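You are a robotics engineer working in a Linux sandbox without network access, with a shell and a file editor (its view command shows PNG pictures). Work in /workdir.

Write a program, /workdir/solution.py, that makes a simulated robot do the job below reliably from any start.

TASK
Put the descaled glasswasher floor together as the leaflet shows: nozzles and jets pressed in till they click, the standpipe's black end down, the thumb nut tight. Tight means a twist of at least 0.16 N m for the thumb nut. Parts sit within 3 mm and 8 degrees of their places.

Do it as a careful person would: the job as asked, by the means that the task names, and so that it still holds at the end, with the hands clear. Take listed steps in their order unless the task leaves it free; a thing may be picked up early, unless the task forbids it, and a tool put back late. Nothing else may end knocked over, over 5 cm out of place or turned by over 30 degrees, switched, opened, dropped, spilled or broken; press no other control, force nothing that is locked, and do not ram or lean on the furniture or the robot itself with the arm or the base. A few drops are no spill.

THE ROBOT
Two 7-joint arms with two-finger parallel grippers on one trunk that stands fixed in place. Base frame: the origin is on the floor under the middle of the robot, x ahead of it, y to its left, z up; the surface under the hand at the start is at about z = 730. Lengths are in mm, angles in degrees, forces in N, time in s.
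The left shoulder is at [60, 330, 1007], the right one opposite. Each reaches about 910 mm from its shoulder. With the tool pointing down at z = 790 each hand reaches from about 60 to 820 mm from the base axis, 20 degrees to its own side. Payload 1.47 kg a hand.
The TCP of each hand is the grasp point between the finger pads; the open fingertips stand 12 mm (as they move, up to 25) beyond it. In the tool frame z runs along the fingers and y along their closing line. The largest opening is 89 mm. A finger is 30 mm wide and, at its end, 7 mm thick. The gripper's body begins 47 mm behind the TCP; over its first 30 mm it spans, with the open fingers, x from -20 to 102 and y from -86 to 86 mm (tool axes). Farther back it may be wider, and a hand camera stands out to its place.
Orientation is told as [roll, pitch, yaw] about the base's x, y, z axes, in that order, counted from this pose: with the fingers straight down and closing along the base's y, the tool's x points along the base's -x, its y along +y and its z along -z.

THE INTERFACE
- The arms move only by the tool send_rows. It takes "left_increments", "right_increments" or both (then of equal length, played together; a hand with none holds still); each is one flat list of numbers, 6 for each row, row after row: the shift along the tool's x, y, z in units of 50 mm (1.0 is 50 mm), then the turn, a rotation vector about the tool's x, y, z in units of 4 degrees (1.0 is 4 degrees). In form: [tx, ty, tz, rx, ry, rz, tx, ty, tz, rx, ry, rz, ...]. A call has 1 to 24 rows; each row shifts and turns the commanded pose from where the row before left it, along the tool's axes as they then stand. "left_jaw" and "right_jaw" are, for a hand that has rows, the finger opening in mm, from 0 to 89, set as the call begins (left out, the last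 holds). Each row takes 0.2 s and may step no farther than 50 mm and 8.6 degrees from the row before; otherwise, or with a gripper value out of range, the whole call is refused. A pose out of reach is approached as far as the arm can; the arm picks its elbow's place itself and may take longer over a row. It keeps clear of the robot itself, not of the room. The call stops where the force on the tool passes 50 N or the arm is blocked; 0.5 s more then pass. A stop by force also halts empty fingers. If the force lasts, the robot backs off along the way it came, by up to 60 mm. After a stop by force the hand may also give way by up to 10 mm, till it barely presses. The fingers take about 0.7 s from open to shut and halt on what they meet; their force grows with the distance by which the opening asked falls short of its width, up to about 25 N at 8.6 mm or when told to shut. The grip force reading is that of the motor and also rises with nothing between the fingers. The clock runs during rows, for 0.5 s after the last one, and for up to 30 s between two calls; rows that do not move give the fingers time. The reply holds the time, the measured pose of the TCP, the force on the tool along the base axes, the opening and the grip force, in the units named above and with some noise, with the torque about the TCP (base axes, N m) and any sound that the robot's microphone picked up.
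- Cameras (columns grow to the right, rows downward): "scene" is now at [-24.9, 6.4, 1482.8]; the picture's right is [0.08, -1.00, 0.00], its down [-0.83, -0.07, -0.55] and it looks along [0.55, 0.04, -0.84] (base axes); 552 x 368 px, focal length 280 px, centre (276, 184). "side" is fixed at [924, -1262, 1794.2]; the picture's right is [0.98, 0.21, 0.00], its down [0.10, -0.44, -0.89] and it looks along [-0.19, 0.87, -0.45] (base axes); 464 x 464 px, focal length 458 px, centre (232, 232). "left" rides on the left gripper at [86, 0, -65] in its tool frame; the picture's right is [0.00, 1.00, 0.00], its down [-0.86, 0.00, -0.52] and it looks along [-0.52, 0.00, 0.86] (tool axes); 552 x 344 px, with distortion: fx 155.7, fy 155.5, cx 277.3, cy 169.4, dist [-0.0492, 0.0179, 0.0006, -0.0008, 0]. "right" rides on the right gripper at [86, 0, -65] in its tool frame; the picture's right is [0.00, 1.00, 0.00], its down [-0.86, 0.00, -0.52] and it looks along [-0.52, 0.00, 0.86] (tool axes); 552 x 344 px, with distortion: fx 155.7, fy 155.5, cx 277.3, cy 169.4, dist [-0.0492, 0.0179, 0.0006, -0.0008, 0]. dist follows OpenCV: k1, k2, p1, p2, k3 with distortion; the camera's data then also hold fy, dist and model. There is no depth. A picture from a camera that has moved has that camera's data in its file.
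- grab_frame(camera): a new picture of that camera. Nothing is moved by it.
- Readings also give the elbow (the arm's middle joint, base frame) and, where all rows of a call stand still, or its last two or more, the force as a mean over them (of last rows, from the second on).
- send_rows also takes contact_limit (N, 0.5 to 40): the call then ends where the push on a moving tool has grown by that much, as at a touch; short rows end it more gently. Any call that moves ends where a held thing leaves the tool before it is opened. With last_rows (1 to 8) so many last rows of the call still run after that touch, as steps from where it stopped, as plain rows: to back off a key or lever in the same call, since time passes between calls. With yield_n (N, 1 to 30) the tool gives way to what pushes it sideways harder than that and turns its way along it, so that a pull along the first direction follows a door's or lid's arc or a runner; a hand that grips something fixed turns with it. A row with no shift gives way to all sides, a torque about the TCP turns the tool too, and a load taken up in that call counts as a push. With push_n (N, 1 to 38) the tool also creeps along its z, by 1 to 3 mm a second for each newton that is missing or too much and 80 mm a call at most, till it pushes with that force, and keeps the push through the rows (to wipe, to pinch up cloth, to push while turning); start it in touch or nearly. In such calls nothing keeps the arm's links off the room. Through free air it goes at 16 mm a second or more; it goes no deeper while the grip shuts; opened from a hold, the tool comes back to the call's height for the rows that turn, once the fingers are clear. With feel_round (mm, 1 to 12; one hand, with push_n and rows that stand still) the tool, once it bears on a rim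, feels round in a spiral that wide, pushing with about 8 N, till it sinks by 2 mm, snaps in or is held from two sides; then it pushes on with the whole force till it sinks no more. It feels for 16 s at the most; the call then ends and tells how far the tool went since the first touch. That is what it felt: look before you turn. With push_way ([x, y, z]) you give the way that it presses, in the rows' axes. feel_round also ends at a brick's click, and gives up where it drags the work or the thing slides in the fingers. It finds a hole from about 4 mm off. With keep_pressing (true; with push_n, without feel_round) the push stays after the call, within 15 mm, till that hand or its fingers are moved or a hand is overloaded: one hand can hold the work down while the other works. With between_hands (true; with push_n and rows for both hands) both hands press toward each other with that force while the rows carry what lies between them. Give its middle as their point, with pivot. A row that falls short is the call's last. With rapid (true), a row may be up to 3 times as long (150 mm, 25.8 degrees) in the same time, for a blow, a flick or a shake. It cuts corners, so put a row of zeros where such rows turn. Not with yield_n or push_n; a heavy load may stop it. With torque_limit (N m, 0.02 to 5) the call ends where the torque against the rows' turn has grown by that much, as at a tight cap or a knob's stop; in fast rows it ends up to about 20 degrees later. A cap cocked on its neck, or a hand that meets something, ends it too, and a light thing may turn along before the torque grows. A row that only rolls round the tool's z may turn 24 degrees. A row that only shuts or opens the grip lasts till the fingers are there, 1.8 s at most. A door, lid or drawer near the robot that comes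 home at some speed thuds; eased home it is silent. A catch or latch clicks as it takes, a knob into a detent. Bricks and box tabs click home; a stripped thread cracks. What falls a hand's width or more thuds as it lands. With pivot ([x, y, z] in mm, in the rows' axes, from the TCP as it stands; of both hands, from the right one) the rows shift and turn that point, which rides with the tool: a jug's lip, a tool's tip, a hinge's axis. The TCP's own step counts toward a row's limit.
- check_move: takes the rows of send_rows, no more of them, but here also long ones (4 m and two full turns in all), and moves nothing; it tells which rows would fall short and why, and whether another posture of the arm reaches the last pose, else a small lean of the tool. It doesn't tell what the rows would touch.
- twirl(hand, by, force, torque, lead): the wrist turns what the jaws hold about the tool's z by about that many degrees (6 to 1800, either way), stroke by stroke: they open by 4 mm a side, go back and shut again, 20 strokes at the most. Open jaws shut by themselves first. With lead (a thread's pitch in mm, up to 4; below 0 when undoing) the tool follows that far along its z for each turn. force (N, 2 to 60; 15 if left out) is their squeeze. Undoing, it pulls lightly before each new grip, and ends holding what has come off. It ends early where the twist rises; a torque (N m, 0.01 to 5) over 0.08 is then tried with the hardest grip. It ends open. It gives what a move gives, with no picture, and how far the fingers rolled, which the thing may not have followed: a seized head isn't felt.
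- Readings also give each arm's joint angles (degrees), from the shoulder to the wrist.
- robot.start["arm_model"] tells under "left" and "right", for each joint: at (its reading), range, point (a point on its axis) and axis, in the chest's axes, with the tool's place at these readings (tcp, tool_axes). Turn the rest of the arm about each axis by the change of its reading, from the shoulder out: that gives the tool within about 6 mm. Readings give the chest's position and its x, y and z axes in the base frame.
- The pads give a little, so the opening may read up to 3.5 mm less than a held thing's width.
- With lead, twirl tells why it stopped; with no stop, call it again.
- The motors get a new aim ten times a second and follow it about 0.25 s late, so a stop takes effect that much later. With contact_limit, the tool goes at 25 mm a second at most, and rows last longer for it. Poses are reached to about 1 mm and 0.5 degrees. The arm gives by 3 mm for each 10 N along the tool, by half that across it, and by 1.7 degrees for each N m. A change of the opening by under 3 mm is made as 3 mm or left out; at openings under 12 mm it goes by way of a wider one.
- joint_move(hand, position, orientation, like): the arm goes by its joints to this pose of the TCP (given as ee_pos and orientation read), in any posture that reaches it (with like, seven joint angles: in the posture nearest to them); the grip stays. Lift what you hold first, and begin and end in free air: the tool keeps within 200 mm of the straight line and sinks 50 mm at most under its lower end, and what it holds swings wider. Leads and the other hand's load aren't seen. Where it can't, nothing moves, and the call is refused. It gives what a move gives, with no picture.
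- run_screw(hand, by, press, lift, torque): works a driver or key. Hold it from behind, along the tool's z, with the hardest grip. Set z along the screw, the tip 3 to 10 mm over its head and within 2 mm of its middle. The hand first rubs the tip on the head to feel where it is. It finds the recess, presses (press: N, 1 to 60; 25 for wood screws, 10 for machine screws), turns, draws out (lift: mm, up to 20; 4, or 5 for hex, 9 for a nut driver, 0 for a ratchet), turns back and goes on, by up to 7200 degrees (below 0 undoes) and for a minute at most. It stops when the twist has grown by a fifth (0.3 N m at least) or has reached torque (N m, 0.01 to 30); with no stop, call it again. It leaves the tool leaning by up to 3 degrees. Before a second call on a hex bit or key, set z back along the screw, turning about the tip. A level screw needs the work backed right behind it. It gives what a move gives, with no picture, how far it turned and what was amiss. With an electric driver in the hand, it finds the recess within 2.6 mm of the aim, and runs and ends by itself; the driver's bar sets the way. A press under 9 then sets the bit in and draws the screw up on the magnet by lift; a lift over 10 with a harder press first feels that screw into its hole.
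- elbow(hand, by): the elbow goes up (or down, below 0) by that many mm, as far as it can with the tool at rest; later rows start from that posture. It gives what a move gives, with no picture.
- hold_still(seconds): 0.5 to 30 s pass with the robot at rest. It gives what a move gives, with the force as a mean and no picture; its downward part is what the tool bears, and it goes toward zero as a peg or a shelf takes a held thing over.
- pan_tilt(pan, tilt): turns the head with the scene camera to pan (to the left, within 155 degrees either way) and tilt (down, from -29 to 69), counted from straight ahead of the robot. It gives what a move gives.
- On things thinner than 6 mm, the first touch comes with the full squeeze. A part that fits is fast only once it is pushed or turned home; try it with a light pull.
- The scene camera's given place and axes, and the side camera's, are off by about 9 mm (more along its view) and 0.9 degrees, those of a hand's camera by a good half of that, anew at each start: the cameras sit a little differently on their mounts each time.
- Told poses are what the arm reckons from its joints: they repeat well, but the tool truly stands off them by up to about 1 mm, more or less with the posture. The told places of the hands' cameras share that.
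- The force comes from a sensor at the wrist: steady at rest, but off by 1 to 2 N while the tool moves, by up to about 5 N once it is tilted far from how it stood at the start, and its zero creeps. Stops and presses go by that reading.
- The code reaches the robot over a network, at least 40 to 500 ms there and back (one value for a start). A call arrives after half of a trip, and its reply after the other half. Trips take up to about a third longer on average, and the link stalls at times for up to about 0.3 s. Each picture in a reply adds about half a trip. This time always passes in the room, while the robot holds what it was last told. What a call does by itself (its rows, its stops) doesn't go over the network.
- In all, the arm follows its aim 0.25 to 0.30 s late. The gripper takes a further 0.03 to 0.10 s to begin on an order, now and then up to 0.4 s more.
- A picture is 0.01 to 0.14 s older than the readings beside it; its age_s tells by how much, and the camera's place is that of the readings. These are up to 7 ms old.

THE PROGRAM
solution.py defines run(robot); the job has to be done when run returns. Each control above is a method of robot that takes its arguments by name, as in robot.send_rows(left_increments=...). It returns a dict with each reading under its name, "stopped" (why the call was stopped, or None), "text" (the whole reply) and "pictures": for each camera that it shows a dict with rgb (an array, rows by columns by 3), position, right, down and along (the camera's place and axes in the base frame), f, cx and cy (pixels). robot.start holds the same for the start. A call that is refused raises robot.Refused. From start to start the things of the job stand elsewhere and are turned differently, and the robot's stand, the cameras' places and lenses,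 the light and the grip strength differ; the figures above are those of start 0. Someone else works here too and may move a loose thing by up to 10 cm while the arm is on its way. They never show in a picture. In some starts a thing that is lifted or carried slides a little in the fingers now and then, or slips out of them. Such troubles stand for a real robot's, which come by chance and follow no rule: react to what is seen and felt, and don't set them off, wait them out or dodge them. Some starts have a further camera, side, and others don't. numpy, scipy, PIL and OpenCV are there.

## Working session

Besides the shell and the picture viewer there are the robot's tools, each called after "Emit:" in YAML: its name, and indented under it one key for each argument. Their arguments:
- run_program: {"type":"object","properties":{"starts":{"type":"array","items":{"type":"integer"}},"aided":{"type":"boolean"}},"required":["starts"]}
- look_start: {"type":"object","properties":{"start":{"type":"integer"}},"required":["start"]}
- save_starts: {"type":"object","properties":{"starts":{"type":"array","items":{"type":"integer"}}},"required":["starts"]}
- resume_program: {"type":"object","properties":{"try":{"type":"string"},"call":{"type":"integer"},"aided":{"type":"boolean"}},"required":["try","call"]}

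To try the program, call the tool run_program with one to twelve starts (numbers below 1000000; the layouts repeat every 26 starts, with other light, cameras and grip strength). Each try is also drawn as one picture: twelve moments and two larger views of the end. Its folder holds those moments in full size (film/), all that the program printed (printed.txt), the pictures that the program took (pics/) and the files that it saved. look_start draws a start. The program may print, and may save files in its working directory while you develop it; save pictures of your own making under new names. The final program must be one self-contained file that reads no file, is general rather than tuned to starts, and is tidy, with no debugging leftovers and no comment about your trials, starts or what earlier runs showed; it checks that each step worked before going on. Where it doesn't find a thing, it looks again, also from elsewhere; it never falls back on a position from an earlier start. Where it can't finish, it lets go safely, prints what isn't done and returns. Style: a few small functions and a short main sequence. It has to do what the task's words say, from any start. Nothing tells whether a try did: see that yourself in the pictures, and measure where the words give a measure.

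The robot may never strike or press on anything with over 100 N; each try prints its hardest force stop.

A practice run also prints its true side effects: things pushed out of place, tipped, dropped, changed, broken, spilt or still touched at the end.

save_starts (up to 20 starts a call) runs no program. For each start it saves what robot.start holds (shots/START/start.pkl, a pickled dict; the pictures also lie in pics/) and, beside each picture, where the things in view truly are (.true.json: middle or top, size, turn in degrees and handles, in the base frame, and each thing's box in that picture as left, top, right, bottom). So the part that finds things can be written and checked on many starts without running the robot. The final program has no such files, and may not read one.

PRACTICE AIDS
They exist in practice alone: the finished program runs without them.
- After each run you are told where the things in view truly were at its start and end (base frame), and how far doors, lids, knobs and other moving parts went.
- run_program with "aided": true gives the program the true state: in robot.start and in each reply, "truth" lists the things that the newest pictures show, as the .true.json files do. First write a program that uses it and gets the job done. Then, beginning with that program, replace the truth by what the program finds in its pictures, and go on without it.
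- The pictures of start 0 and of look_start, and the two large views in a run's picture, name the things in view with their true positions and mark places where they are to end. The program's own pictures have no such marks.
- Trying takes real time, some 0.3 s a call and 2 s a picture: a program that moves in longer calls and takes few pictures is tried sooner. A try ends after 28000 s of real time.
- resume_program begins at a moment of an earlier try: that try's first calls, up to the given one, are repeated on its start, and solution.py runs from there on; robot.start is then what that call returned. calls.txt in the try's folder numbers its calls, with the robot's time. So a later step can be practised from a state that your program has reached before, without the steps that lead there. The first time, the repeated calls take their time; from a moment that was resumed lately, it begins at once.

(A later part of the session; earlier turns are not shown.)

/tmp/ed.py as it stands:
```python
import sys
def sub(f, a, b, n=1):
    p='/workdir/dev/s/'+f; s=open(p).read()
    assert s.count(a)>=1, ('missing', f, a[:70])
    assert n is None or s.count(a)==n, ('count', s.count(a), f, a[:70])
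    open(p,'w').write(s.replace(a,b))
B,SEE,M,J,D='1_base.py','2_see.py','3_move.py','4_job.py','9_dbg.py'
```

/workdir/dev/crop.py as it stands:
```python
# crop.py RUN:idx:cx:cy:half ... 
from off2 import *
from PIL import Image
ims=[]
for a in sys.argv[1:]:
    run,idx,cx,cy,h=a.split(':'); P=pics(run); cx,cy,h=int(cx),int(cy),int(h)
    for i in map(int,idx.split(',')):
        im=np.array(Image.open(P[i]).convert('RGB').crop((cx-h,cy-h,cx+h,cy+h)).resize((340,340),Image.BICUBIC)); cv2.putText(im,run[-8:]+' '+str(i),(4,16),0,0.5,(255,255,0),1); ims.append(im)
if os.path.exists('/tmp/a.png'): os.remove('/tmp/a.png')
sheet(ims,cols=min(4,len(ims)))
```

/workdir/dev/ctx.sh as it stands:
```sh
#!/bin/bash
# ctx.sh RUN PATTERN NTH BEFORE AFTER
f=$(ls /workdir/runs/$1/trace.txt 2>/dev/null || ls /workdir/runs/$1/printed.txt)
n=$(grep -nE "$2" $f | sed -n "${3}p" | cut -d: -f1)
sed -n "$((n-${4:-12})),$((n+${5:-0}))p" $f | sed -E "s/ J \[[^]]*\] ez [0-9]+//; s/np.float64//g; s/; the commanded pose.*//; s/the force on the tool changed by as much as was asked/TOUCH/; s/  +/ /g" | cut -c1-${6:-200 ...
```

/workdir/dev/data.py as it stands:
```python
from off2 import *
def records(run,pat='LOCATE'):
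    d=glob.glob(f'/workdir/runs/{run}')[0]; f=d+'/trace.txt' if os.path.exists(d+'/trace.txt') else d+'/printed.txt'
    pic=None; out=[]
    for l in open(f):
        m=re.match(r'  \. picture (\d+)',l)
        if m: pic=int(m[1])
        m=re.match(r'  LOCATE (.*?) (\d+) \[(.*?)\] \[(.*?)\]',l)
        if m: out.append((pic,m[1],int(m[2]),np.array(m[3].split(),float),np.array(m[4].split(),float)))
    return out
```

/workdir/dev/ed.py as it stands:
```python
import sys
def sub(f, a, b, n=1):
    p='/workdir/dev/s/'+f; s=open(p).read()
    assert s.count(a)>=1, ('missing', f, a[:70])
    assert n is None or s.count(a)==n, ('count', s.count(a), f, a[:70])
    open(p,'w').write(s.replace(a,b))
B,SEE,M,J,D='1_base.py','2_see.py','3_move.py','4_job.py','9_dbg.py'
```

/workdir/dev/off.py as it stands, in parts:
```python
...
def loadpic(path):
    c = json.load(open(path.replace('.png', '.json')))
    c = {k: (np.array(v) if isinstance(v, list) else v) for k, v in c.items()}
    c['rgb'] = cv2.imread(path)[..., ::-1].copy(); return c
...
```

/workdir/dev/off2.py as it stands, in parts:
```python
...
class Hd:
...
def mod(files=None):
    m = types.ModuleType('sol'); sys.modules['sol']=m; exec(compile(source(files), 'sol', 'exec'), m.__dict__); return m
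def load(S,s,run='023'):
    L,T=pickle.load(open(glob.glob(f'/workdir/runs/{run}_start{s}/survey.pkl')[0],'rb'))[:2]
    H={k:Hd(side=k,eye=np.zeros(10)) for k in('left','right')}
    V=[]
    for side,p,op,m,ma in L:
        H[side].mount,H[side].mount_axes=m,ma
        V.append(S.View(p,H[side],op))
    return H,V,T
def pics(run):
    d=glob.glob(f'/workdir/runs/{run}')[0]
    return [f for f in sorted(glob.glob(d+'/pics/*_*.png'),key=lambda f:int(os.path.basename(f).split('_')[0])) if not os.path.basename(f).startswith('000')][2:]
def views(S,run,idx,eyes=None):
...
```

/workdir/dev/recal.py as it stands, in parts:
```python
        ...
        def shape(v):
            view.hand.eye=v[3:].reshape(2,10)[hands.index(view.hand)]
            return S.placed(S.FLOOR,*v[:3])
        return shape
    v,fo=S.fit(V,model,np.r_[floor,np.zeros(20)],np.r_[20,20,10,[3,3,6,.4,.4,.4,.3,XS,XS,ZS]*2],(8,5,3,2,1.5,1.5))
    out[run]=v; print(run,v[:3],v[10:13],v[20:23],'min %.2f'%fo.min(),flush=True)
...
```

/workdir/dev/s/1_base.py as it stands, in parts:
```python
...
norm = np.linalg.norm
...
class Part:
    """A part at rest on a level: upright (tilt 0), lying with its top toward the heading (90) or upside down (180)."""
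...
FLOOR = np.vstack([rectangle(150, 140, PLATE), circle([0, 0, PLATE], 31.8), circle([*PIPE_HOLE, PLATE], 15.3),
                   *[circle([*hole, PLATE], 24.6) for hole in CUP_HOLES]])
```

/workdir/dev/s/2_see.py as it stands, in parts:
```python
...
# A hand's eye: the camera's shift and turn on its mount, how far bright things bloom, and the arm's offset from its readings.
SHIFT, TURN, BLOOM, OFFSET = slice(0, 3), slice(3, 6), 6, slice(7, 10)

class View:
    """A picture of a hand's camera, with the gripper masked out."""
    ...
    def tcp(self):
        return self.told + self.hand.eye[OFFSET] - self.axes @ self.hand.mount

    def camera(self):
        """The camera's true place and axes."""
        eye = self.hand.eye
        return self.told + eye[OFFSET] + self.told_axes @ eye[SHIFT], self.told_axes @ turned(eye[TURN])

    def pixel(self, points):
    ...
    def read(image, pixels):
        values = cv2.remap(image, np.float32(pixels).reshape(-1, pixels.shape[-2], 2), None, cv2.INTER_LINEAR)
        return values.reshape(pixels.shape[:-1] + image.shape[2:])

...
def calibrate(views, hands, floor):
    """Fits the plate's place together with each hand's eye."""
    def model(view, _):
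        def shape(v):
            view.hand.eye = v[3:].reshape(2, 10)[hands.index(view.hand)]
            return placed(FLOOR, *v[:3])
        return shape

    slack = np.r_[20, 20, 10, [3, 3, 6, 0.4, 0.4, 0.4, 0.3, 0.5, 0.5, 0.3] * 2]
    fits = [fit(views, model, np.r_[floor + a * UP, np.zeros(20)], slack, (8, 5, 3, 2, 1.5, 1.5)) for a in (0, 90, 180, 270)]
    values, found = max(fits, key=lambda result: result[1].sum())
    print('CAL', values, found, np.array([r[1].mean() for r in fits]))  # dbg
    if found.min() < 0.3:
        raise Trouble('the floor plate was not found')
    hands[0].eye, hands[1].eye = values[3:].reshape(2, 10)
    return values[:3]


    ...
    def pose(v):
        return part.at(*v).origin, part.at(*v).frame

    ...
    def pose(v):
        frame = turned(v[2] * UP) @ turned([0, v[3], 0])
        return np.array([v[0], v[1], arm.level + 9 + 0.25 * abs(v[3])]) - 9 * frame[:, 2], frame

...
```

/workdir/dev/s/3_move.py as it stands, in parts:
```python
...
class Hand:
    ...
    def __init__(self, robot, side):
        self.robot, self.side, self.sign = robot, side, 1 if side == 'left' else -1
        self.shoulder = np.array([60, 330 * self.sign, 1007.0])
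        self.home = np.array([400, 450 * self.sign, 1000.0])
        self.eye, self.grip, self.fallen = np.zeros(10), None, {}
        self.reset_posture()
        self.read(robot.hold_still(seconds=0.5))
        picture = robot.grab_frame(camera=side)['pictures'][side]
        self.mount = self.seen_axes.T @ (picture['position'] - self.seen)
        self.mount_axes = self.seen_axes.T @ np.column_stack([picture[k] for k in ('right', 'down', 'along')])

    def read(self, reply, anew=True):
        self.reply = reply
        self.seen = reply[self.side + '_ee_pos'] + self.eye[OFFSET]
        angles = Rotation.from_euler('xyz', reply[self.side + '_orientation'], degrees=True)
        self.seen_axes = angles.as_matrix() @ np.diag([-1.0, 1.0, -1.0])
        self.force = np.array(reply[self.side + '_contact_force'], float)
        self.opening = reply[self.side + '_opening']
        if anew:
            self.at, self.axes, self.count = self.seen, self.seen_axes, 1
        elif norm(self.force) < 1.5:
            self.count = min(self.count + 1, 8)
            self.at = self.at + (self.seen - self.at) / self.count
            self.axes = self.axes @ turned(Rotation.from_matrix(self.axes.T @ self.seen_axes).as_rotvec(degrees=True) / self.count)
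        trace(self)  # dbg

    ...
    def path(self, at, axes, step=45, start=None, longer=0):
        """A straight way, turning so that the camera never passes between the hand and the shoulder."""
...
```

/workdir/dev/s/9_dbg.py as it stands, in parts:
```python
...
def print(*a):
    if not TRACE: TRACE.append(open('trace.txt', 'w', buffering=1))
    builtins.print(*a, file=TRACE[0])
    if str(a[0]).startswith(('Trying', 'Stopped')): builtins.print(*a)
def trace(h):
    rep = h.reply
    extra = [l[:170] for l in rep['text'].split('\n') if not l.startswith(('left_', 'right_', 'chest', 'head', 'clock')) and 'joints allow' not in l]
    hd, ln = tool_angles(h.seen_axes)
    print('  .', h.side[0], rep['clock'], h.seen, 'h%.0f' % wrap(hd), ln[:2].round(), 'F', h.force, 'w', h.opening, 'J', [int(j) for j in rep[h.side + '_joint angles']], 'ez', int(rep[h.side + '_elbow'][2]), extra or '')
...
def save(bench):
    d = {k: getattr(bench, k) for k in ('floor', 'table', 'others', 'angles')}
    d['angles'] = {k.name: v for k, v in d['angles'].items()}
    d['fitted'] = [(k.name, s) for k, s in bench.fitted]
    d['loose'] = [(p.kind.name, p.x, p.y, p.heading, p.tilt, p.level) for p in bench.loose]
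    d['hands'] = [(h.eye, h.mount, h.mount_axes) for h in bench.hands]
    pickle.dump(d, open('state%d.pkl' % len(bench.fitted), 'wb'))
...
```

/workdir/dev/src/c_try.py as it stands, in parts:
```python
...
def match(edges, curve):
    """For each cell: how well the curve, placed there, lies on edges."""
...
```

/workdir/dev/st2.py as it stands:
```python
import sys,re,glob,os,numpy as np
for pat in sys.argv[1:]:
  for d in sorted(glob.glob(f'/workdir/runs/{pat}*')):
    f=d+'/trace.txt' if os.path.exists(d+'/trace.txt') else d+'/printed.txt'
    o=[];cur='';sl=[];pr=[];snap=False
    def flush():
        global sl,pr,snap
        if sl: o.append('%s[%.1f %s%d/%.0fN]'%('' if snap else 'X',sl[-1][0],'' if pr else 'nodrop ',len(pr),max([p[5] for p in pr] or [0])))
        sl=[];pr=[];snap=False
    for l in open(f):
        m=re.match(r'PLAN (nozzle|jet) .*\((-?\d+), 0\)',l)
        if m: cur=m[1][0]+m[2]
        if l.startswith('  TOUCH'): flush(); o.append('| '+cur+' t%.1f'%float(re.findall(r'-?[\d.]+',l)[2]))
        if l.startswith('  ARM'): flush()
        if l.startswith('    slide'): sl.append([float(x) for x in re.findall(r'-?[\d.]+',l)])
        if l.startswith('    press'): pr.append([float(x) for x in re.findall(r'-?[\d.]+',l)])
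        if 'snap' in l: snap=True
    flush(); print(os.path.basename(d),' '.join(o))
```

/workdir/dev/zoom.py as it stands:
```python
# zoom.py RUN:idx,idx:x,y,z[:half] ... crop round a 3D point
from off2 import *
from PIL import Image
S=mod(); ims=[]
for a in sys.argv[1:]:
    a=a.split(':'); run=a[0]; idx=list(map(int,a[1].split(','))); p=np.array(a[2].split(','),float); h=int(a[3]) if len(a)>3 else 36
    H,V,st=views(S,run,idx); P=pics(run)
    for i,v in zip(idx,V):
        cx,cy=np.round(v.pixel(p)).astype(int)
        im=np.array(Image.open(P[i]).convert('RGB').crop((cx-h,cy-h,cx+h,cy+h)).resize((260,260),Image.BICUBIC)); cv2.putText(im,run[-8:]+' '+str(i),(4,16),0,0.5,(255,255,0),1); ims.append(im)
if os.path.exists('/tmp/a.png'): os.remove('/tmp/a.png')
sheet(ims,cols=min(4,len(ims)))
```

```bash
cd /workdir/dev; python3 - <<'P'
from ed import *
sub(SEE,"6, slice(7, 10)","6, slice(7, 9)")
sub(SEE,"return self.told + self.hand.eye[OFFSET] - self.axes @ self.hand.mount","return self.told + [*self.hand.eye[OFFSET], 0] - self.axes @ self.hand.mount")
sub(SEE,"self.told + eye[OFFSET] + self.told_axes","self.told + [*eye[OFFSET], 0] + self.told_axes")
sub(SEE,"reshape(2, 10)","reshape(2, 9)",2)
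sub(SEE,"0.3, 0.5, 0.5, 0.3] * 2]","0.3, 0.5, 0.5] * 2]")
sub(SEE,"np.zeros(20)","np.zeros(18)")
sub(M,"np.zeros(10), None, {}","np.zeros(9), None, {}")
sub(M,"self.seen = reply[self.side + '_ee_pos'] + self.eye[OFFSET]","self.seen = np.add(reply[self.side + '_ee_pos'], [*self.eye[OFFSET], 0])")
P
cat > ev.sh <<'P'
#!/bin/bash
# ev.sh RUN PATTERN BEFORE : key events before each match
f=/workdir/runs/$1/trace.txt
grep -E "picture|REST|BORE|LOCATE|PLAN|Trying|  TOUCH \[|SET|OFFER|HELD|LOWER|FLOOR|stopped|  ARM" $f | awk '/picture/{p=$3;next}{print p, $0}' | sed -E "s/np.float64//g; s/  +/ /g; s/(REST \[\([^)]*\), \([^)]*\), \([^)]*\), \([^)]*\)).*/\1/; s/ J \[[^]]*\] ez [0-9]+//; s/; the commanded pose.*//; s/the force on the tool changed by as much as was asked/TOUCH/; s/\] \[\(.*//" | grep -B${3:-6} -E "$2" | cut -c1-170
P
chmod +x ev.sh; for s in 13 14 16 35 15; do echo "== $s"; ./ev.sh 029_start$s "Trying.*(missed|clear|where)" 7 | grep -vE "stopped|HELD|ARM|TOUCH|OFFER"; done
```

```text
== 13
72 REST [(104, 0, 335), (107, 90, 60), (107, 90, 60), (108, 90, 58)
72 BORE 1.04
72 LOCATE jet 180 [625.68 174.17 0. ] [0.58] 730.0
72 PLAN jet 180 36.1 left lean 30 h 270 gap 16 1.7 None
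73 REST [(105, 90, 62), (105, 90, 60), (108, 90, 54), (115, 90, 261)
73 LOCATE jet 90 [625.74 173.87 56.57] [0.78] 730.0
73 PLAN jet 90 4.0 left lean 0 h 57 gap 16 2.9 ((1.1), 10, (112, 0), (390.14401440607764))
74 Trying again: it is not clear how the jet rests
--
86 REST [(6, 90, 297), (7, 90, 298), (29, 90, 105), (29, 90, 127)
86 LOCATE jet 90 [734.86 337.97 296.81] [0.98] 730.0
86 PLAN jet 90 4.4 left lean 0 h 297 gap 16 2.2 ((2.2), 10, (-55, 0), (391.59855584983245))
87 REST [(27, 90, 298), (27, 90, 298), (27, 90, 297), (57, 90, 113)
87 LOCATE jet 90 [734.91 338.11 296.26] [0.94] 730.0
88 Trying again: the fingers missed the jet
== 14
66 REST [(5, 90, 302), (5, 90, 302), (5, 90, 301), (35, 0, 4)
66 LOCATE jet 90 [676.54 488.69 -58.76] [0.92] 730.0
66 PLAN jet 90 3.0 left lean 0 h -59 gap 16 1.8 ((1.1), 10, (-112, 0), (409.9878655113523))
67 REST [(29, 90, 301), (29, 90, 301), (29, 90, 301), (69, 90, 116)
67 LOCATE jet 90 [676.74 488.6 300.08] [0.87] 730.0
67 Trying again: the fingers missed the jet
== 16
43 REST [(9, 0, 22), (15, 180, 347), (18, 90, 36), (22, 90, 10)
43 BORE 0.55
43 LOCATE nozzle 0 [863.69 198.69 0. ] [1.] 730.0
43 PLAN nozzle 0 6.2 left lean 40 h 345 gap 16 0.0 ((6.2), 40, (60, 0), (362.0919356588863))
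44 REST [(29, 0, 346), (51, 180, 8), (56, 90, 16), (56, 90, 39)
44 BORE 0.55
44 LOCATE nozzle 0 [863.57 198.69 0. ] [0.35] 730.0
44 Trying again: the nozzle is not where it was
--
88 REST [(101, 90, 61), (101, 90, 62), (121, 90, 258), (123, 90, 241)
88 LOCATE jet 90 [560.45 170.37 60.65] [0.6] 730.0
88 PLAN jet 90 3.8 left lean 0 h 61 gap 16 1.6 ((2.2), 10, (55, 0), (390.9247672824733))
89 REST [(93, 0, 333), (100, 180, 17), (115, 90, 62), (115, 90, 65)
89 BORE 1.03
89 LOCATE jet 180 [558.97 171.33 -0. ] [0.54] 730.0
89 PLAN jet 180 2.2 left lean 0 h 345 gap 16 0.0 ((2.2), 10, (55, 0), (390.9247672824733))
90 Trying again: it is not clear how the jet rests
96 REFLOOR [ 0.48 0.85 -0.06] [0. 0.06 0.26 0. 0.73 0.71]
97 REST [(37, 90, 60), (38, 90, 59), (46, 90, 240), (46, 90, 253)
97 LOCATE jet 90 [561.05 170.75 61.26] [0.75] 730.0
97 PLAN jet 90 3.8 left lean 0 h 61 gap 16 1.6 ((2.2), 10, (55, 0), (390.9247672824733))
98 REST [(77, 90, 60), (77, 90, 61), (78, 90, 57), (88, 180, 324)
98 LOCATE jet 90 [559.57 173.51 62.78] [0.84] 730.0
98 Trying again: the fingers missed the jet
== 35
106 REST [(17, 90, 269), (17, 90, 269), (30, 90, 252), (35, 90, 91)
106 LOCATE jet 90 [636.42 451.56 270.24] [0.88] 730.0
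106 PLAN jet 90 5.0 left lean 0 h 270 gap 16 1.0 ((4.0), 30, (112, 0), (420.8131484957897))
107 REST [(43, 90, 270), (43, 90, 270), (43, 90, 270), (69, 90, 94)
107 LOCATE jet 90 [636.75 451.63 269.73] [0.94] 730.0
108 Trying again: the fingers missed the jet
== 15
35 REST [(108, 0, 352), (114, 180, 341), (116, 90, 38), (118, 90, 6)
35 BORE 0.32
35 LOCATE nozzle 0 [438.96 161.17 0. ] [0.92] 730.0
35 PLAN nozzle 0 1.9 right lean 0 h 45 gap 16 0.5 ((1.4), 0, (-115, 0), -10)
36 REST [(169, 0, 309), (174, 180, 8), (180, 90, 38), (180, 90, 15)
36 BORE 0.35
36 LOCATE nozzle 0 [439.05 161.14 0. ] [0.33] 730.0
36 Trying again: the nozzle is not where it was
```

```bash
cd /workdir/dev; for s in 13 14 16 35; do ./ctx.sh 029_start$s "missed the jet" 1 3 0; done; python3 zoom.py 029_start13:72,73:625,174,737:30 029_start16:88,89:560,171,737:30 029_start13:87,88:735,338,737:30 029_start14:67:677,489,737:30 029_start35:107:637,452,737:30
```

```text
 . r 967.9 [617.6 121.6 857.5] h-4 [ 45. -11.] F [0.8 1.8 0.4] w 37.6 
 . r 969.3 [618.4 120.8 860.3] h-4 [ 45. -11.] F [-0.9 -0.3 4.3] w 0.0 
 . r 970.5 [617.7 121.2 856.6] h-4 [ 45. -11.] F [0.4 1.8 0.2] w 23.9 
Trying again: the fingers missed the jet
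 . l 832.0 [667.6 504.2 756.6] h120 [0. 0.] F [-0.3 0.1 -0.1] w 22.8 
 . l 833.4 [667.6 504.2 756.7] h120 [0. 0.] F [-0.3 0.1 -0.2] w 0.0 
 . l 835.0 [667.6 504.2 756.7] h120 [0. 0.] F [-0.2 0.4 -0.2] w 16.7 
Trying again: the fingers missed the jet
 . l 1156.0 [551.7 157.5 755.2] h-117 [0. 0.] F [ 0.1 -0.2 0.8] w 23.2 
 . l 1157.3 [551.7 157.5 755.3] h-117 [0. 0.] F [ 0.1 -0.4 0.7] w 0.0 
 . l 1158.6 [551.7 157.5 755.3] h-117 [0. 0.] F [ 0.1 -0.5 0.7] w 16.8 
Trying again: the fingers missed the jet
 . r 1664.7 [612.9 121.6 859. ] h-12 [ 40. -33.] F [-0.7 0.2 0.8] w 37.6 
 . r 1666.4 [612.9 121.3 861.4] h-13 [ 41. -33.] F [-3.2 -1.1 4. ] w 0.0 
 . r 1667.9 [613.6 122.1 859.5] h-12 [ 41. -33.] F [-1.1 -0.2 0.9] w 24.0 
Trying again: the fingers missed the jet
```

View /tmp/a.png

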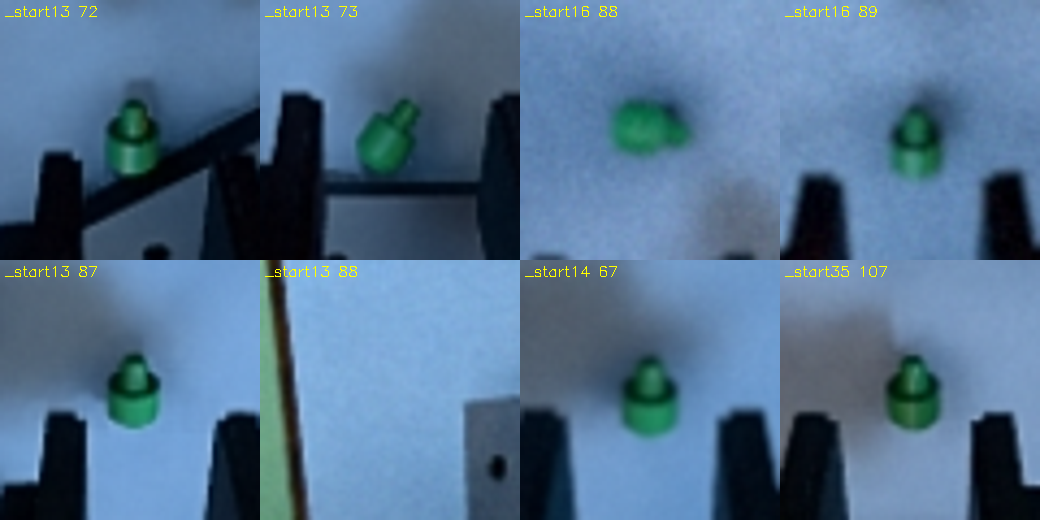

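```bash
cd /workdir/dev; for s in 13 14 16 35; do echo == $s; grep -E "^STOCK|missed the jet|LOCATE jet|OFFERED" ../runs/029_start$s/trace.txt | sed -E "s/ (spacer|washer|nut|arm|nozzle|cup|lid|bush|standpipe)\([^)]*\) [0-9.]+\/[0-9.]+//g; s/  +/ /g" | grep -B2 -A3 "missed the jet" | cut -c1-170; done; ./ctx.sh 029_start13 "missed the jet" 1 10 0 | head -8;  python3 crop.py 029_start13:88:277:215:45 029_start35:108:277:215:45 029_start13:82:277:215:45
```

```text
== 13
 LOCATE jet 90 [734.91 338.11 296.26] [0.94] 730.0
 OFFERED [-0.01 -1.61] [0.84]
Trying again: the fingers missed the jet
STOCK 4 of 4 jet(598,130) 0.46/0.07 jet(652,342) 0.45/0.07
 LOCATE jet 90 [602.1 128.81 149.97] [0.92] 730.0
 LOCATE jet 90 [602.14 128.96 151.54] [0.75] 730.0
== 14
 LOCATE jet 90 [676.54 488.69 -58.76] [0.92] 730.0
 LOCATE jet 90 [676.74 488.6 300.08] [0.87] 730.0
Trying again: the fingers missed the jet
STOCK 5 of 5 jet(712,266) 0.40/0.11 jet(288,414) 0.38/0.11 jet(632,526) 0.33/0.11
 LOCATE jet 90 [632.85 530.12 314.03] [0.93] 730.0
 LOCATE jet 90 [632.79 530.17 312.75] [0.94] 730.0
== 16
 LOCATE jet 90 [561.05 170.75 61.26] [0.75] 730.0
 LOCATE jet 90 [559.57 173.51 62.78] [0.84] 730.0
Trying again: the fingers missed the jet
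STOCK 3 of 3 jet(500,182) 0.54/0.03
 LOCATE jet 90 [500.92 180.57 -57.37] [0.74] 730.0
 LOCATE jet 90 [502.61 181.8 304.71] [0.79] 730.0
== 35
 LOCATE jet 90 [636.75 451.63 269.73] [0.94] 730.0
 OFFERED [-0.59 -0.94] [0.77]
Trying again: the fingers missed the jet
STOCK 3 of 3 jet(594,132) 0.41/0.15
 LOCATE jet 90 [599.04 130.43 150.15] [0.92] 730.0
 LOCATE jet 90 [598.72 130.5 149.48] [0.91] 730.0
 . l 959.1 [619.6 169.8 838.3] h90 [-45. 0.] F [0.9 0. 0. ] w 6.8 
 WAY 0 0 0
 . r 963.1 [618.6 44.2 936.1] h-4 [ 45. -11.] F [0.6 1.8 0.3] w 37.6 
 . r 964.3 [618. 104.4 876.2] h-4 [ 45. -11.] F [0.4 1.7 0.2] w 37.6 
 . r 966.1 [618. 104.3 876.3] h-4 [ 45. -11.] F [0.7 1.9 0.2] w 37.6 
 . picture 88
 OFFERED [-0.01 -1.61] [0.84]
 . r 967.9 [617.6 121.6 857.5] h-4 [ 45. -11.] F [0.8 1.8 0.4] w 37.6 
```

View /tmp/a.png

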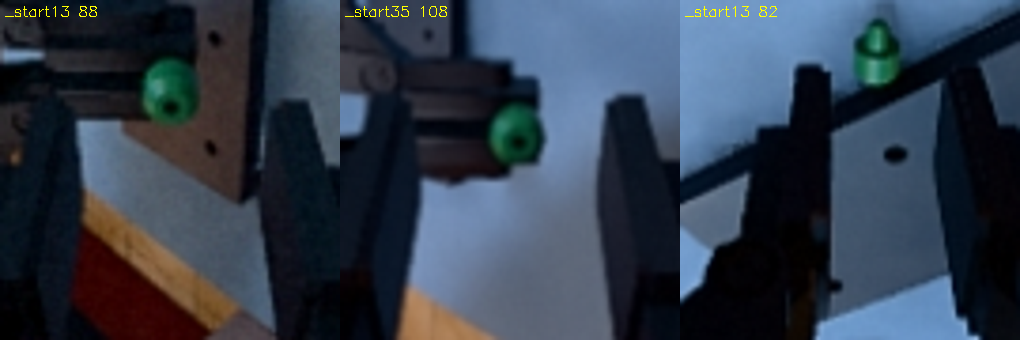

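```bash
cd /workdir/dev; python3 st2.py 029 | sed 's/029_start//; s/nodrop 0\/0N/nd/g'; cat > ds.py <<'P'
from data import *
S=mod(); S.print=lambda *a:None
C=pickle.load(open('recal_0.001_0.5.pkl','rb')); out=[]
for run in C:
    R=[r for r in records(run) if r[1] in('nozzle','jet')]
    groups=[]
    for r in R:
        if groups and r[0]==groups[-1][-1][0]+1 and r[1]==groups[-1][-1][1] and np.linalg.norm(r[3][:2]-groups[-1][-1][3][:2])<8: groups[-1].append(r)
        else: groups.append([r])
    if not groups: continue
    H,V,st=views(S,run,[r[0] for r in R]); vv=dict(zip([r[0] for r in R],V))
    for h,e in zip(H.values(),C[run][3:].reshape(2,10)): h.eye=e[:9]
    P=pics(run)
    for g in groups:
        out.append((run,g,[(P[r[0]],dict(vv[r[0]].hand.__dict__),vv[r[0]].opening) for r in g]))
pickle.dump(out,open('ds.pkl','wb')); print(len(out))
P
python3 ds.py
```

```text
12 | n-115 t0.2 [-0.3 11/13N] | n115 t-0.3 [-0.7 14/13N] | n-60 t0.2 [-1.4 12/14N] | n60 t-0.5 [0.8 12/13N] | j112 t0.6 [0.1 20/14N] | j-112 t0.3 [0.9 20/13N] | j-55 t-0.5 [-0.2 16/13N] | j55 t0.7 [1.1 17/14N]
13 | n-115 t-0.2 [0.4 13/14N] | n115 t0.2 [-0.5 17/14N] | n60 t-0.2 [-1.5 15/13N] | n-60 t0.2 [0.6 15/14N] | j-112 t0.1 [1.2 20/13N] | j112 t0.2 [0.9 21/14N] | j-55 t-0.1 [0.5 16/13N] | j55 t0.3 [0.2 17/15N]
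14 | n-115 t-0.2 [-0.6 10/12N] | n115 t0.2 [-0.7 14/14N] | n-60 t-0.2 [-1.3 11/14N] | n60 t-0.1 [0.4 11/13N] | j112 t0.1 [0.8 21/14N] | j-112 t-0.1 [0.6 20/14N] | j-55 t0.7 [0.3 17/14N] | j55 t-1.2 [0.7 16/13N]
15 | n-115 t0.1 [0.5 13/13N] | n115 t-0.3 [-1.6 15/14N] | n60 t0.0 [-1.6 14/14N] | n-60 t0.0 [0.4 15/14N] | j112 t0.8 [1.1 21/14N] | j-112 t-1.6 [-0.4 26/19N] | j55 t0.8 [1.7 16/13N] | j-55 t1.0 [0.2 17/14N]
16 | n-115 t-0.3 [-1.7 14/14N] | n-60 t0.4 [-1.0 14/14N] | n60 t0.1 [1.1 15/14N] | n115 t0.7 [0.7 14/14N] | j-112 t0.0 [0.1 19/12N] | j112 t-1.4 [0.2 21/14N] | j-55 t-2.1 [0.7 16/14N] | j55 t-0.4 [1.0 16/14N]
17 
18 
19 | n115 t0.5 [-0.5 14/13N] | n60 t0.3 [-0.2 13/13N] | n-60 t0.1 X[3.7 nd] [1.2 13/14N] | n-115 t-0.4 [0.5 16/13N] | j-112 t2.3 [0.8 20/14N] | j112 t2.0 [-0.1 20/14N] | j-55 t1.1 [1.1 14/13N] | j55 t1.9 [0.2 15/13N]
20 | n115 t-0.6 [-0.5 15/13N] | n60 t1.0 [-1.4 14/14N] | n-115 t-0.1 [0.6 16/13N] | n-60 t-0.5 [1.8 14/13N] | j-112 t-1.4 [0.9 19/13N] | j112 t0.2 [0.1 20/13N] | j-55 t0.7 [1.1 16/14N] | j55 t-0.3 [0.3 16/13N]
30 
32 | n-115 t-0.4 X[3.5 nd] X[4.5 nd] X[4.5 nd] | n-115 t-0.1 [-0.6 12/14N] | n115 t-0.4 [1.5 13/13N] | n-60 t-0.6 X[3.9 nd] X[3.7 nd] X[4.9 nd] | n-60 t-0.1 X[3.5 nd]
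35 | n115 t0.0 [0.7 16/14N] | n-115 t-0.5 [-0.7 14/14N] | n60 t-0.1 X[4.1 nd] X[3.5 nd] [-0.1 14/13N] | n-60 t0.1 X[4.6 nd] X[4.3 nd] X[3.6 nd] | n-60 t-0.6 X[3.9 nd] | n-60 t2.3 [0.3 13/13N] | j-112 t-2.5 X[-0.0 28/22N] X[-0.2 28/23N] X[-0.3 nd] | j-112 t-0.4 X[0.8 27/23N] | j-112 t-0.1 [0.4 19/13N] | j-55 t1.4 [1.4 16/12N] | j55 t1.0 [0.9 18/14N] | j112 t0.4 X[4.8 nd] [1.5 22/14N]
175
```

```bash
cd /workdir/dev; cat > sl.py <<'P'
import re,sys,numpy as np
def f(l): return [float(x) for x in re.findall(r'-?\d+\.?\d*',l)]
for run in sys.argv[1:]:
  sl=[];cur='';held='';arm='';pr=[];pic=0;p0=0
  def fl():
    global sl,pr
    if sl:
        a=np.array(sl)
        print(run[4:],'pic',p0,cur,'OK  ' if pr else 'MISS','held',held,'arm',arm,'y %.1f..%.1f'%(a[0,1],a[-1,1]),'z',' '.join('%.1f'%v for v in a[:,2]),'Fz %.1f'%a[:,5].mean(),'Fy %.1f'%a[:,4].mean())
    sl=[];pr=[]
  for l in open(f'/workdir/runs/{run}/trace.txt'):
    m=re.match(r'PLAN (nozzle|jet) (\d+) \S+ (\w+).*\), (\d+), \((-?\d+), 0\)',l)
    if m: fl(); cur=m[1][0]+m[5]+' '+m[3][0]+m[2]+' lean'+m[4]
    if l.startswith('  . picture'): pic=f(l)[0]
    if l.startswith('  HELD'): fl(); held='%.1f,%.1f'%tuple(f(l)[:2]); p0=int(pic)
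    if l.startswith('  ARM'): arm='%.1f,%.1f h%.1f t%.1f/%.2f'%tuple(f(l)[:5])
    if l.startswith('    slide'): sl.append(f(l))
    if l.startswith('    press'): pr.append(f(l))
  fl()
P
python3 sl.py 029_start32 029_start35 | grep " n"; python3 crop.py 029_start32:47,77,78:277:190:60 029_start35:55:277:190:60
```

```text
start32 pic 47 n-115 l0 lean0 MISS held 0.5,0.0 arm 500.7,4.4 h289.5 t1.3/0.62 y -0.3..-0.1 z -6.9 -7.0 -7.0 -6.8 -7.1 -7.2 -7.4 -7.5 -7.4 Fz 4.1 Fy 0.1
start32 pic 48 n-115 l0 lean0 MISS held -0.0,0.1 arm 500.8,4.8 h291.0 t-1.4/0.67 y -0.2..-0.1 z -6.9 -6.9 -7.1 -7.0 -7.1 -7.1 -7.2 -7.2 -7.5 -7.6 -7.4 Fz 4.4 Fy -0.2
start32 pic 49 n-115 l0 lean0 MISS held -0.0,-0.2 arm 500.8,4.3 h289.1 t1.2/0.66 y -0.6..0.2 z -7.0 -7.0 -7.0 -7.2 -7.3 -7.3 -7.3 -7.5 -7.4 -7.5 -7.5 Fz 4.9 Fy 0.1
start32 pic 51 n-115 l0 lean0 OK   held 0.2,-0.0 arm 500.6,4.6 h290.2 t-0.8/0.67 y -0.4..0.1 z -6.9 -6.9 -8.0 -8.1 Fz 3.1 Fy -0.1
start32 pic 73 n115 l0 lean0 OK   held 0.4,-0.2 arm 499.9,4.6 h290.7 t-0.6/0.67 y -0.5..-0.4 z -6.9 -6.8 -6.8 -7.1 -7.9 -8.1 -8.1 -8.2 -8.4 Fz 4.2 Fy 0.2
start32 pic 77 n-60 l0 lean10 MISS held 0.5,0.2 arm 502.7,6.3 h288.3 t-0.8/0.43 y -0.1..0.7 z -3.1 -3.1 -2.9 -3.3 -3.2 -3.2 -3.3 -3.6 -3.6 -3.7 Fz 5.1 Fy 0.0
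start32 pic 78 n-60 l0 lean10 MISS held 0.2,-0.1 arm 503.1,5.2 h289.1 t-0.7/0.46 y -0.3..0.1 z -2.9 -2.9 -2.9 -3.0 -3.0 -3.1 -3.3 -3.3 -3.5 -3.6 -3.6 -3.5 Fz 6.2 Fy -0.3
start32 pic 79 n-60 l0 lean10 MISS held 0.0,-0.1 arm 503.2,5.2 h289.7 t-0.7/0.41 y -0.3..0.7 z -2.8 -2.8 -2.8 -3.2 -3.2 -3.3 -3.4 -3.3 -3.4 -3.4 -3.5 -3.5 -3.5 Fz 5.8 Fy 0.1
start32 pic 81 n-60 l0 lean10 MISS held -0.5,-0.0 arm 503.1,5.6 h290.6 t-1.0/0.44 y -0.7..0.1 z -3.0 -3.2 -3.1 -3.1 -3.1 -3.1 -3.2 -3.4 -3.5 -3.6 Fz 4.6 Fy 0.1
start35 pic 38 n115 l0 lean20 OK   held -0.1,0.0 arm 691.3,-94.7 h67.9 t-0.1/0.62 y -0.5..-0.2 z -6.8 -6.9 -6.9 -7.0 -7.2 -7.8 -8.0 Fz 3.1 Fy -0.0
start35 pic 42 n-115 r0 lean20 OK   held 0.2,-0.1 arm 690.5,-94.8 h69.0 t-0.3/0.53 y -0.1..-0.1 z -6.7 -6.6 -7.3 Fz 3.3 Fy 0.0
start35 pic 46 n60 l0 lean30 MISS held 0.1,-0.0 arm 691.6,-93.2 h68.2 t0.6/0.69 y 0.1..0.7 z -2.9 -2.9 -3.1 -3.2 -3.3 -3.3 -3.3 -3.3 -3.4 -3.6 -3.5 -3.8 Fz 3.7 Fy 0.0
start35 pic 47 n60 l0 lean30 MISS held -0.0,-0.0 arm 691.1,-93.9 h68.8 t0.7/0.68 y -0.1..0.2 z -2.9 -3.0 -3.0 -3.1 -3.1 -3.4 -3.4 -3.3 -3.5 -3.6 -3.5 -3.6 -3.6 Fz 3.7 Fy -0.0
start35 pic 48 n60 l0 lean30 OK   held -0.0,-0.1 arm 691.1,-93.7 h67.6 t0.6/0.65 y 0.0..0.6 z -3.1 -3.2 -3.2 -3.1 -3.2 -4.2 -4.3 -4.3 Fz 3.3 Fy -0.5
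start35 pic 52 n-60 l0 lean30 MISS held -0.0,0.0 arm 691.4,-93.4 h68.5 t0.2/0.63 y 0.0..-0.2 z -2.9 -2.9 -2.9 -2.9 -2.8 -2.8 -3.2 -3.3 -3.5 -3.1 -3.5 -3.5 Fz 5.3 Fy 0.2
start35 pic 53 n-60 l0 lean30 MISS held -0.0,0.1 arm 691.0,-94.5 h69.4 t-2.2/0.63 y -0.4..-0.3 z -2.9 -2.9 -3.1 -3.1 -3.6 -3.6 -3.6 -3.6 -3.6 -3.7 -3.7 -3.7 -3.8 Fz 3.7 Fy -0.3
start35 pic 54 n-60 l0 lean30 MISS held -0.0,-0.0 arm 690.8,-94.3 h70.4 t-0.9/0.64 y -0.2..0.6 z -3.1 -3.0 -3.0 -3.0 -3.1 -3.2 -3.3 -3.4 -3.3 -3.5 -3.5 -3.5 -3.5 Fz 5.4 Fy 0.2
start35 pic 56 n-60 l0 lean30 MISS held 0.1,0.1 arm 691.0,-94.3 h72.3 t-1.1/0.67 y 0.1..-0.1 z -2.5 -2.6 -2.5 -2.7 -2.7 -2.8 -2.8 -2.9 -2.9 -3.1 -3.3 Fz 4.3 Fy -0.0
start35 pic 66 n-60 r0 lean10 OK   held -1.5,0.1 arm 691.8,-94.0 h1.2 t0.4/0.68 y -0.2..-1.3 z -2.9 -2.9 -2.9 -3.1 -3.1 -4.4 -4.2 Fz 3.8 Fy 0.3
```

View /tmp/a.png

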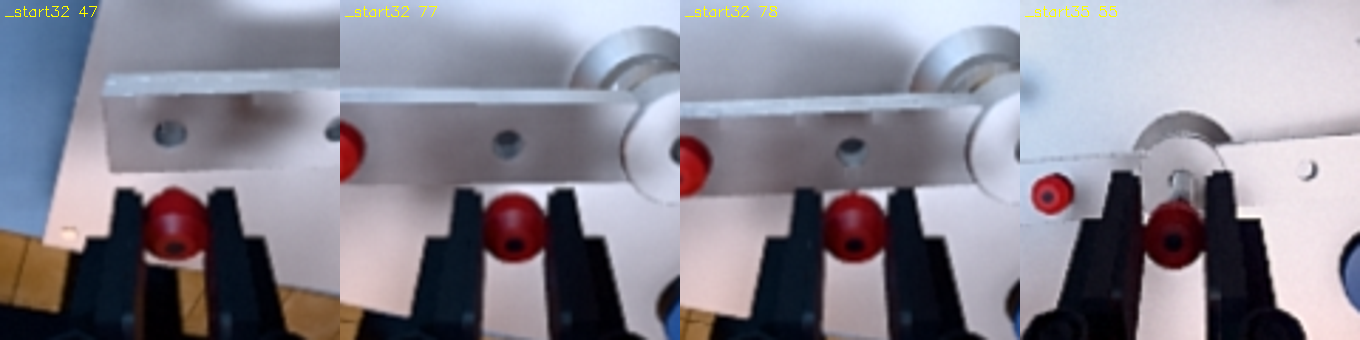

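```bash
cd /workdir/dev; ./ctx.sh 029_start32 "does not go down" 1 22 0 210 | grep -v picture | sed -E 's/h-?[0-9]+ \[[^]]*\] //'; ./ctx.sh 029_start32 "slipped" 1 5 0; ./ctx.sh 029_start32 "met something" 1 9 0;  grep STOCK ../runs/029_start32/trace.txt | tail -1 | cut -c1-400
```

```text
 . r 124.3 [ 452.8 -233.3 790.2] F [-0.1 -0.1 0.3] w 28.9 
 WAY 25 125 0
 . r 125.4 [ 452.2 -233.4 815.6] F [ 0. 0. -0.4] w 28.9 
 . r 127.9 [587.6 93.7 965.2] F [ 0.2 -0.2 -0.1] w 28.9 
 . r 129.2 [587.5 94.6 840.3] F [-0.2 0.3 -0.6] w 28.9 
 . r 130.3 [587.5 94.9 840.8] F [ 0. -0.1 -0.1] w 28.9 
 HELD standpipe [0.93 0.38] [0.41]
 FLOOR [ 1.27 -0.04 -0.13] [0.85]
 . r 131.5 [588.2 93.5 828.8] F [ 0. -0.2 -0.2] w 28.9 
 . r 134.0 [588.1 93.9 800.9] F [0.1 0.1 0.6] w 28.9 ["stopped in row 8 (right hand): TOUCH
 LOWER [-0. 0.31 3.7 ] [0.1 0.1 0.6]
 . r 140.7 [587.3 91.8 801.1] F [0.6 0.6 0.9] w 28.9 ['the right tool went since the first touch: [-0.9, -2.1, 0.3]', 'stopped in row 2 (right hand): it sank and bears again, or is held from two s
 . r 142.0 [587.6 92.2 800.9] F [1.1 1.7 0.1] w 28.9 ["stopped in row 2 (right hand): TOUCH
 LOWER [-0.27 -0.36 3.71] [1.1 1.7 0.1]
 . r 159.2 [589.4 94.1 800.5] F [-9.1 -8. 11.1] w 28.9 ['the right tool went since the first touch: [1.5, 1.6, -0.1]']
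 . r 160.2 [589.4 94.1 800.6] F [-2.4 -2.6 2. ] w 28.9 ["stopped in row 1 (right hand): TOUCH
 LOWER [-0.06 -0.23 3.4 ] [-2.4 -2.6 2. ]
 . r 165.1 [586.9 92.3 800.8] F [0.9 0.5 0.7] w 28.9 ['the right tool went since the first touch: [-2.3, -2.0, 0.2]', 'stopped in row 2 (right hand): it sank and bears again, or is held from two s
 . r 166.4 [587.4 92.7 800.7] F [0.7 0.2 0.3] w 28.9 ["stopped in row 2 (right hand): TOUCH
 LOWER [-0.29 -0.3 3.52] [0.7 0.2 0.3]
 . r 183.7 [589.1 94. 800.8] F [-5.5 -4.7 10.1] w 28.9 ['the right tool went since the first touch: [1.2, 1.0, 0.0]']
Trying again: the standpipe does not go down
 . l 1171.9 [479.8 209.1 767.8] h-15 [ -3. -10.] F [-0.7 -0.1 0.2] w 33.5 
 . l 1173.1 [479.8 209.1 767.9] h-15 [ -3. -10.] F [-0.9 0. 0.5] w 17.6 
 WAY 50 25 0
 . l 1174.2 [479.4 209.8 817.3] h-15 [ -3. -10.] F [-1.1 0.2 0.2] w 17.6 
 . l 1176.4 [500.9 3.9 946. ] h21 [ 4. -9.] F [-0.8 -0.3 0. ] w 0.0 ['heard: thud', 'stopped in row 6 (left hand): the held thing left the tool
Trying again: the nozzle slipped out of the fingers
PLAN nozzle 90 inf right lean 0 h 282 gap 16 58.0 None
 WAY 0 0 0
 . r 1294.8 [ 666.2 -120.3 811.8] h12 [0. 0.] F [0. 0. 0.7] w 36.7 
 . r 1295.8 [ 666.4 -120.6 811.7] h12 [ 0. -0.] F [ 0.1 -0.1 0.6] w 36.7 
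 . picture 144
 REST [(122, 90, 272), (123, 90, 274), (130, 90, 24), (130, 90, 15), (138, 0, 350), (140, 90, 155)]
 LOCATE nozzle 90 [ 667.13 -121.53 279.95] [0.77] 730.0
 . r 1297.3 [ 667.7 -120.9 789.4] h10 [0. 0.] F [-0.2 -0.3 5.6] w 37.3 
 . r 1298.3 [ 667.5 -121.1 789.7] h10 [0. 0.] F [-0.7 0.1 3.4] w 35.1 ["stopped in row 2 (right hand): TOUCH
Trying again: the fingers met something at the nozzle
STOCK 10 of 10 arm(508,280) 0.66/0.20 washer(356,-364) 0.77/0.04 nut(562,-326) 0.75/0.16 spacer(666,-184) 0.68/0.12 nozzle(498,322) 0.59/0.08 jet(328,410) 0.54/0.08 jet(362,352) 0.51/0.08 jet(358,210) 0.45/0.08 jet(662,400) 0.29/0.08 nozzle(668,-124) 0.28/0.08
```

```bash
cd /workdir/dev; cat > t26.py <<'P'
from data import *
from PIL import Image
S=mod(); S.print=lambda *a:None
DS=pickle.load(open('ds.pkl','rb'))
def load(e): return [S.View(loadpic(p),Hd(**h),o) for p,h,o in e[2]]
def old(view,part,pixels):
    off = np.linalg.norm(view.read(view.tones, pixels)[..., :2] - part.kind.colour[:2], axis=2) / np.linalg.norm(part.kind.colour[:2])
    return np.clip(1.6 - 1.8 * off, 0, 1)
def new(view,part,pixels):
    rgb=view.read(view.rgb,pixels)
    k=0 if part.kind is S.NOZZLE else 1
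    tint=(rgb[...,k]-np.delete(rgb,k,2).max(2))/(rgb.sum(2)+60)
    n=len(tint)//2; top=np.percentile(tint[n-10:n+10,n-10:n+10],92)
    return np.clip((tint/top-0.2)/0.4,0,1)
if __name__=='__main__':
  want=[('029_start13',70),('029_start16',87),('029_start30',42),('029_start15',35),('029_start32',143),('029_start30',80)]
  rows=[]
  for run,i in want:
    for e in DS:
        if e[0]==run and any(abs(r[0]-i)<=1 for r in e[1]):
            V=load(e); r=e[1][-1]; part=S.Part(S.NOZZLE if r[1]=='nozzle' else S.JET,*r[3])
            row=[]
            for v in (V[0],V[-1]):
                corner=np.round(v.pixel(part.middle)).astype(int)-32; px=corner+np.mgrid[:64,:64].T; fr=v.read(v.free,px)
                row+=[v.read(v.rgb,px)]+[np.dstack([f(v,part,px)*255*fr]*2+[255*(1-fr)*.4+f(v,part,px)*255*fr]) for f in(old,new)]
            rows.append(np.hstack(row)); break
  im=np.vstack(rows).clip(0,255).astype('uint8'); os.path.exists('/tmp/a.png') and os.remove('/tmp/a.png')
  Image.fromarray(im).resize((im.shape[1]*2,im.shape[0]*2),Image.BICUBIC).save('/tmp/a.png')
P
python3 t26.py
```

```text
(no output)
```

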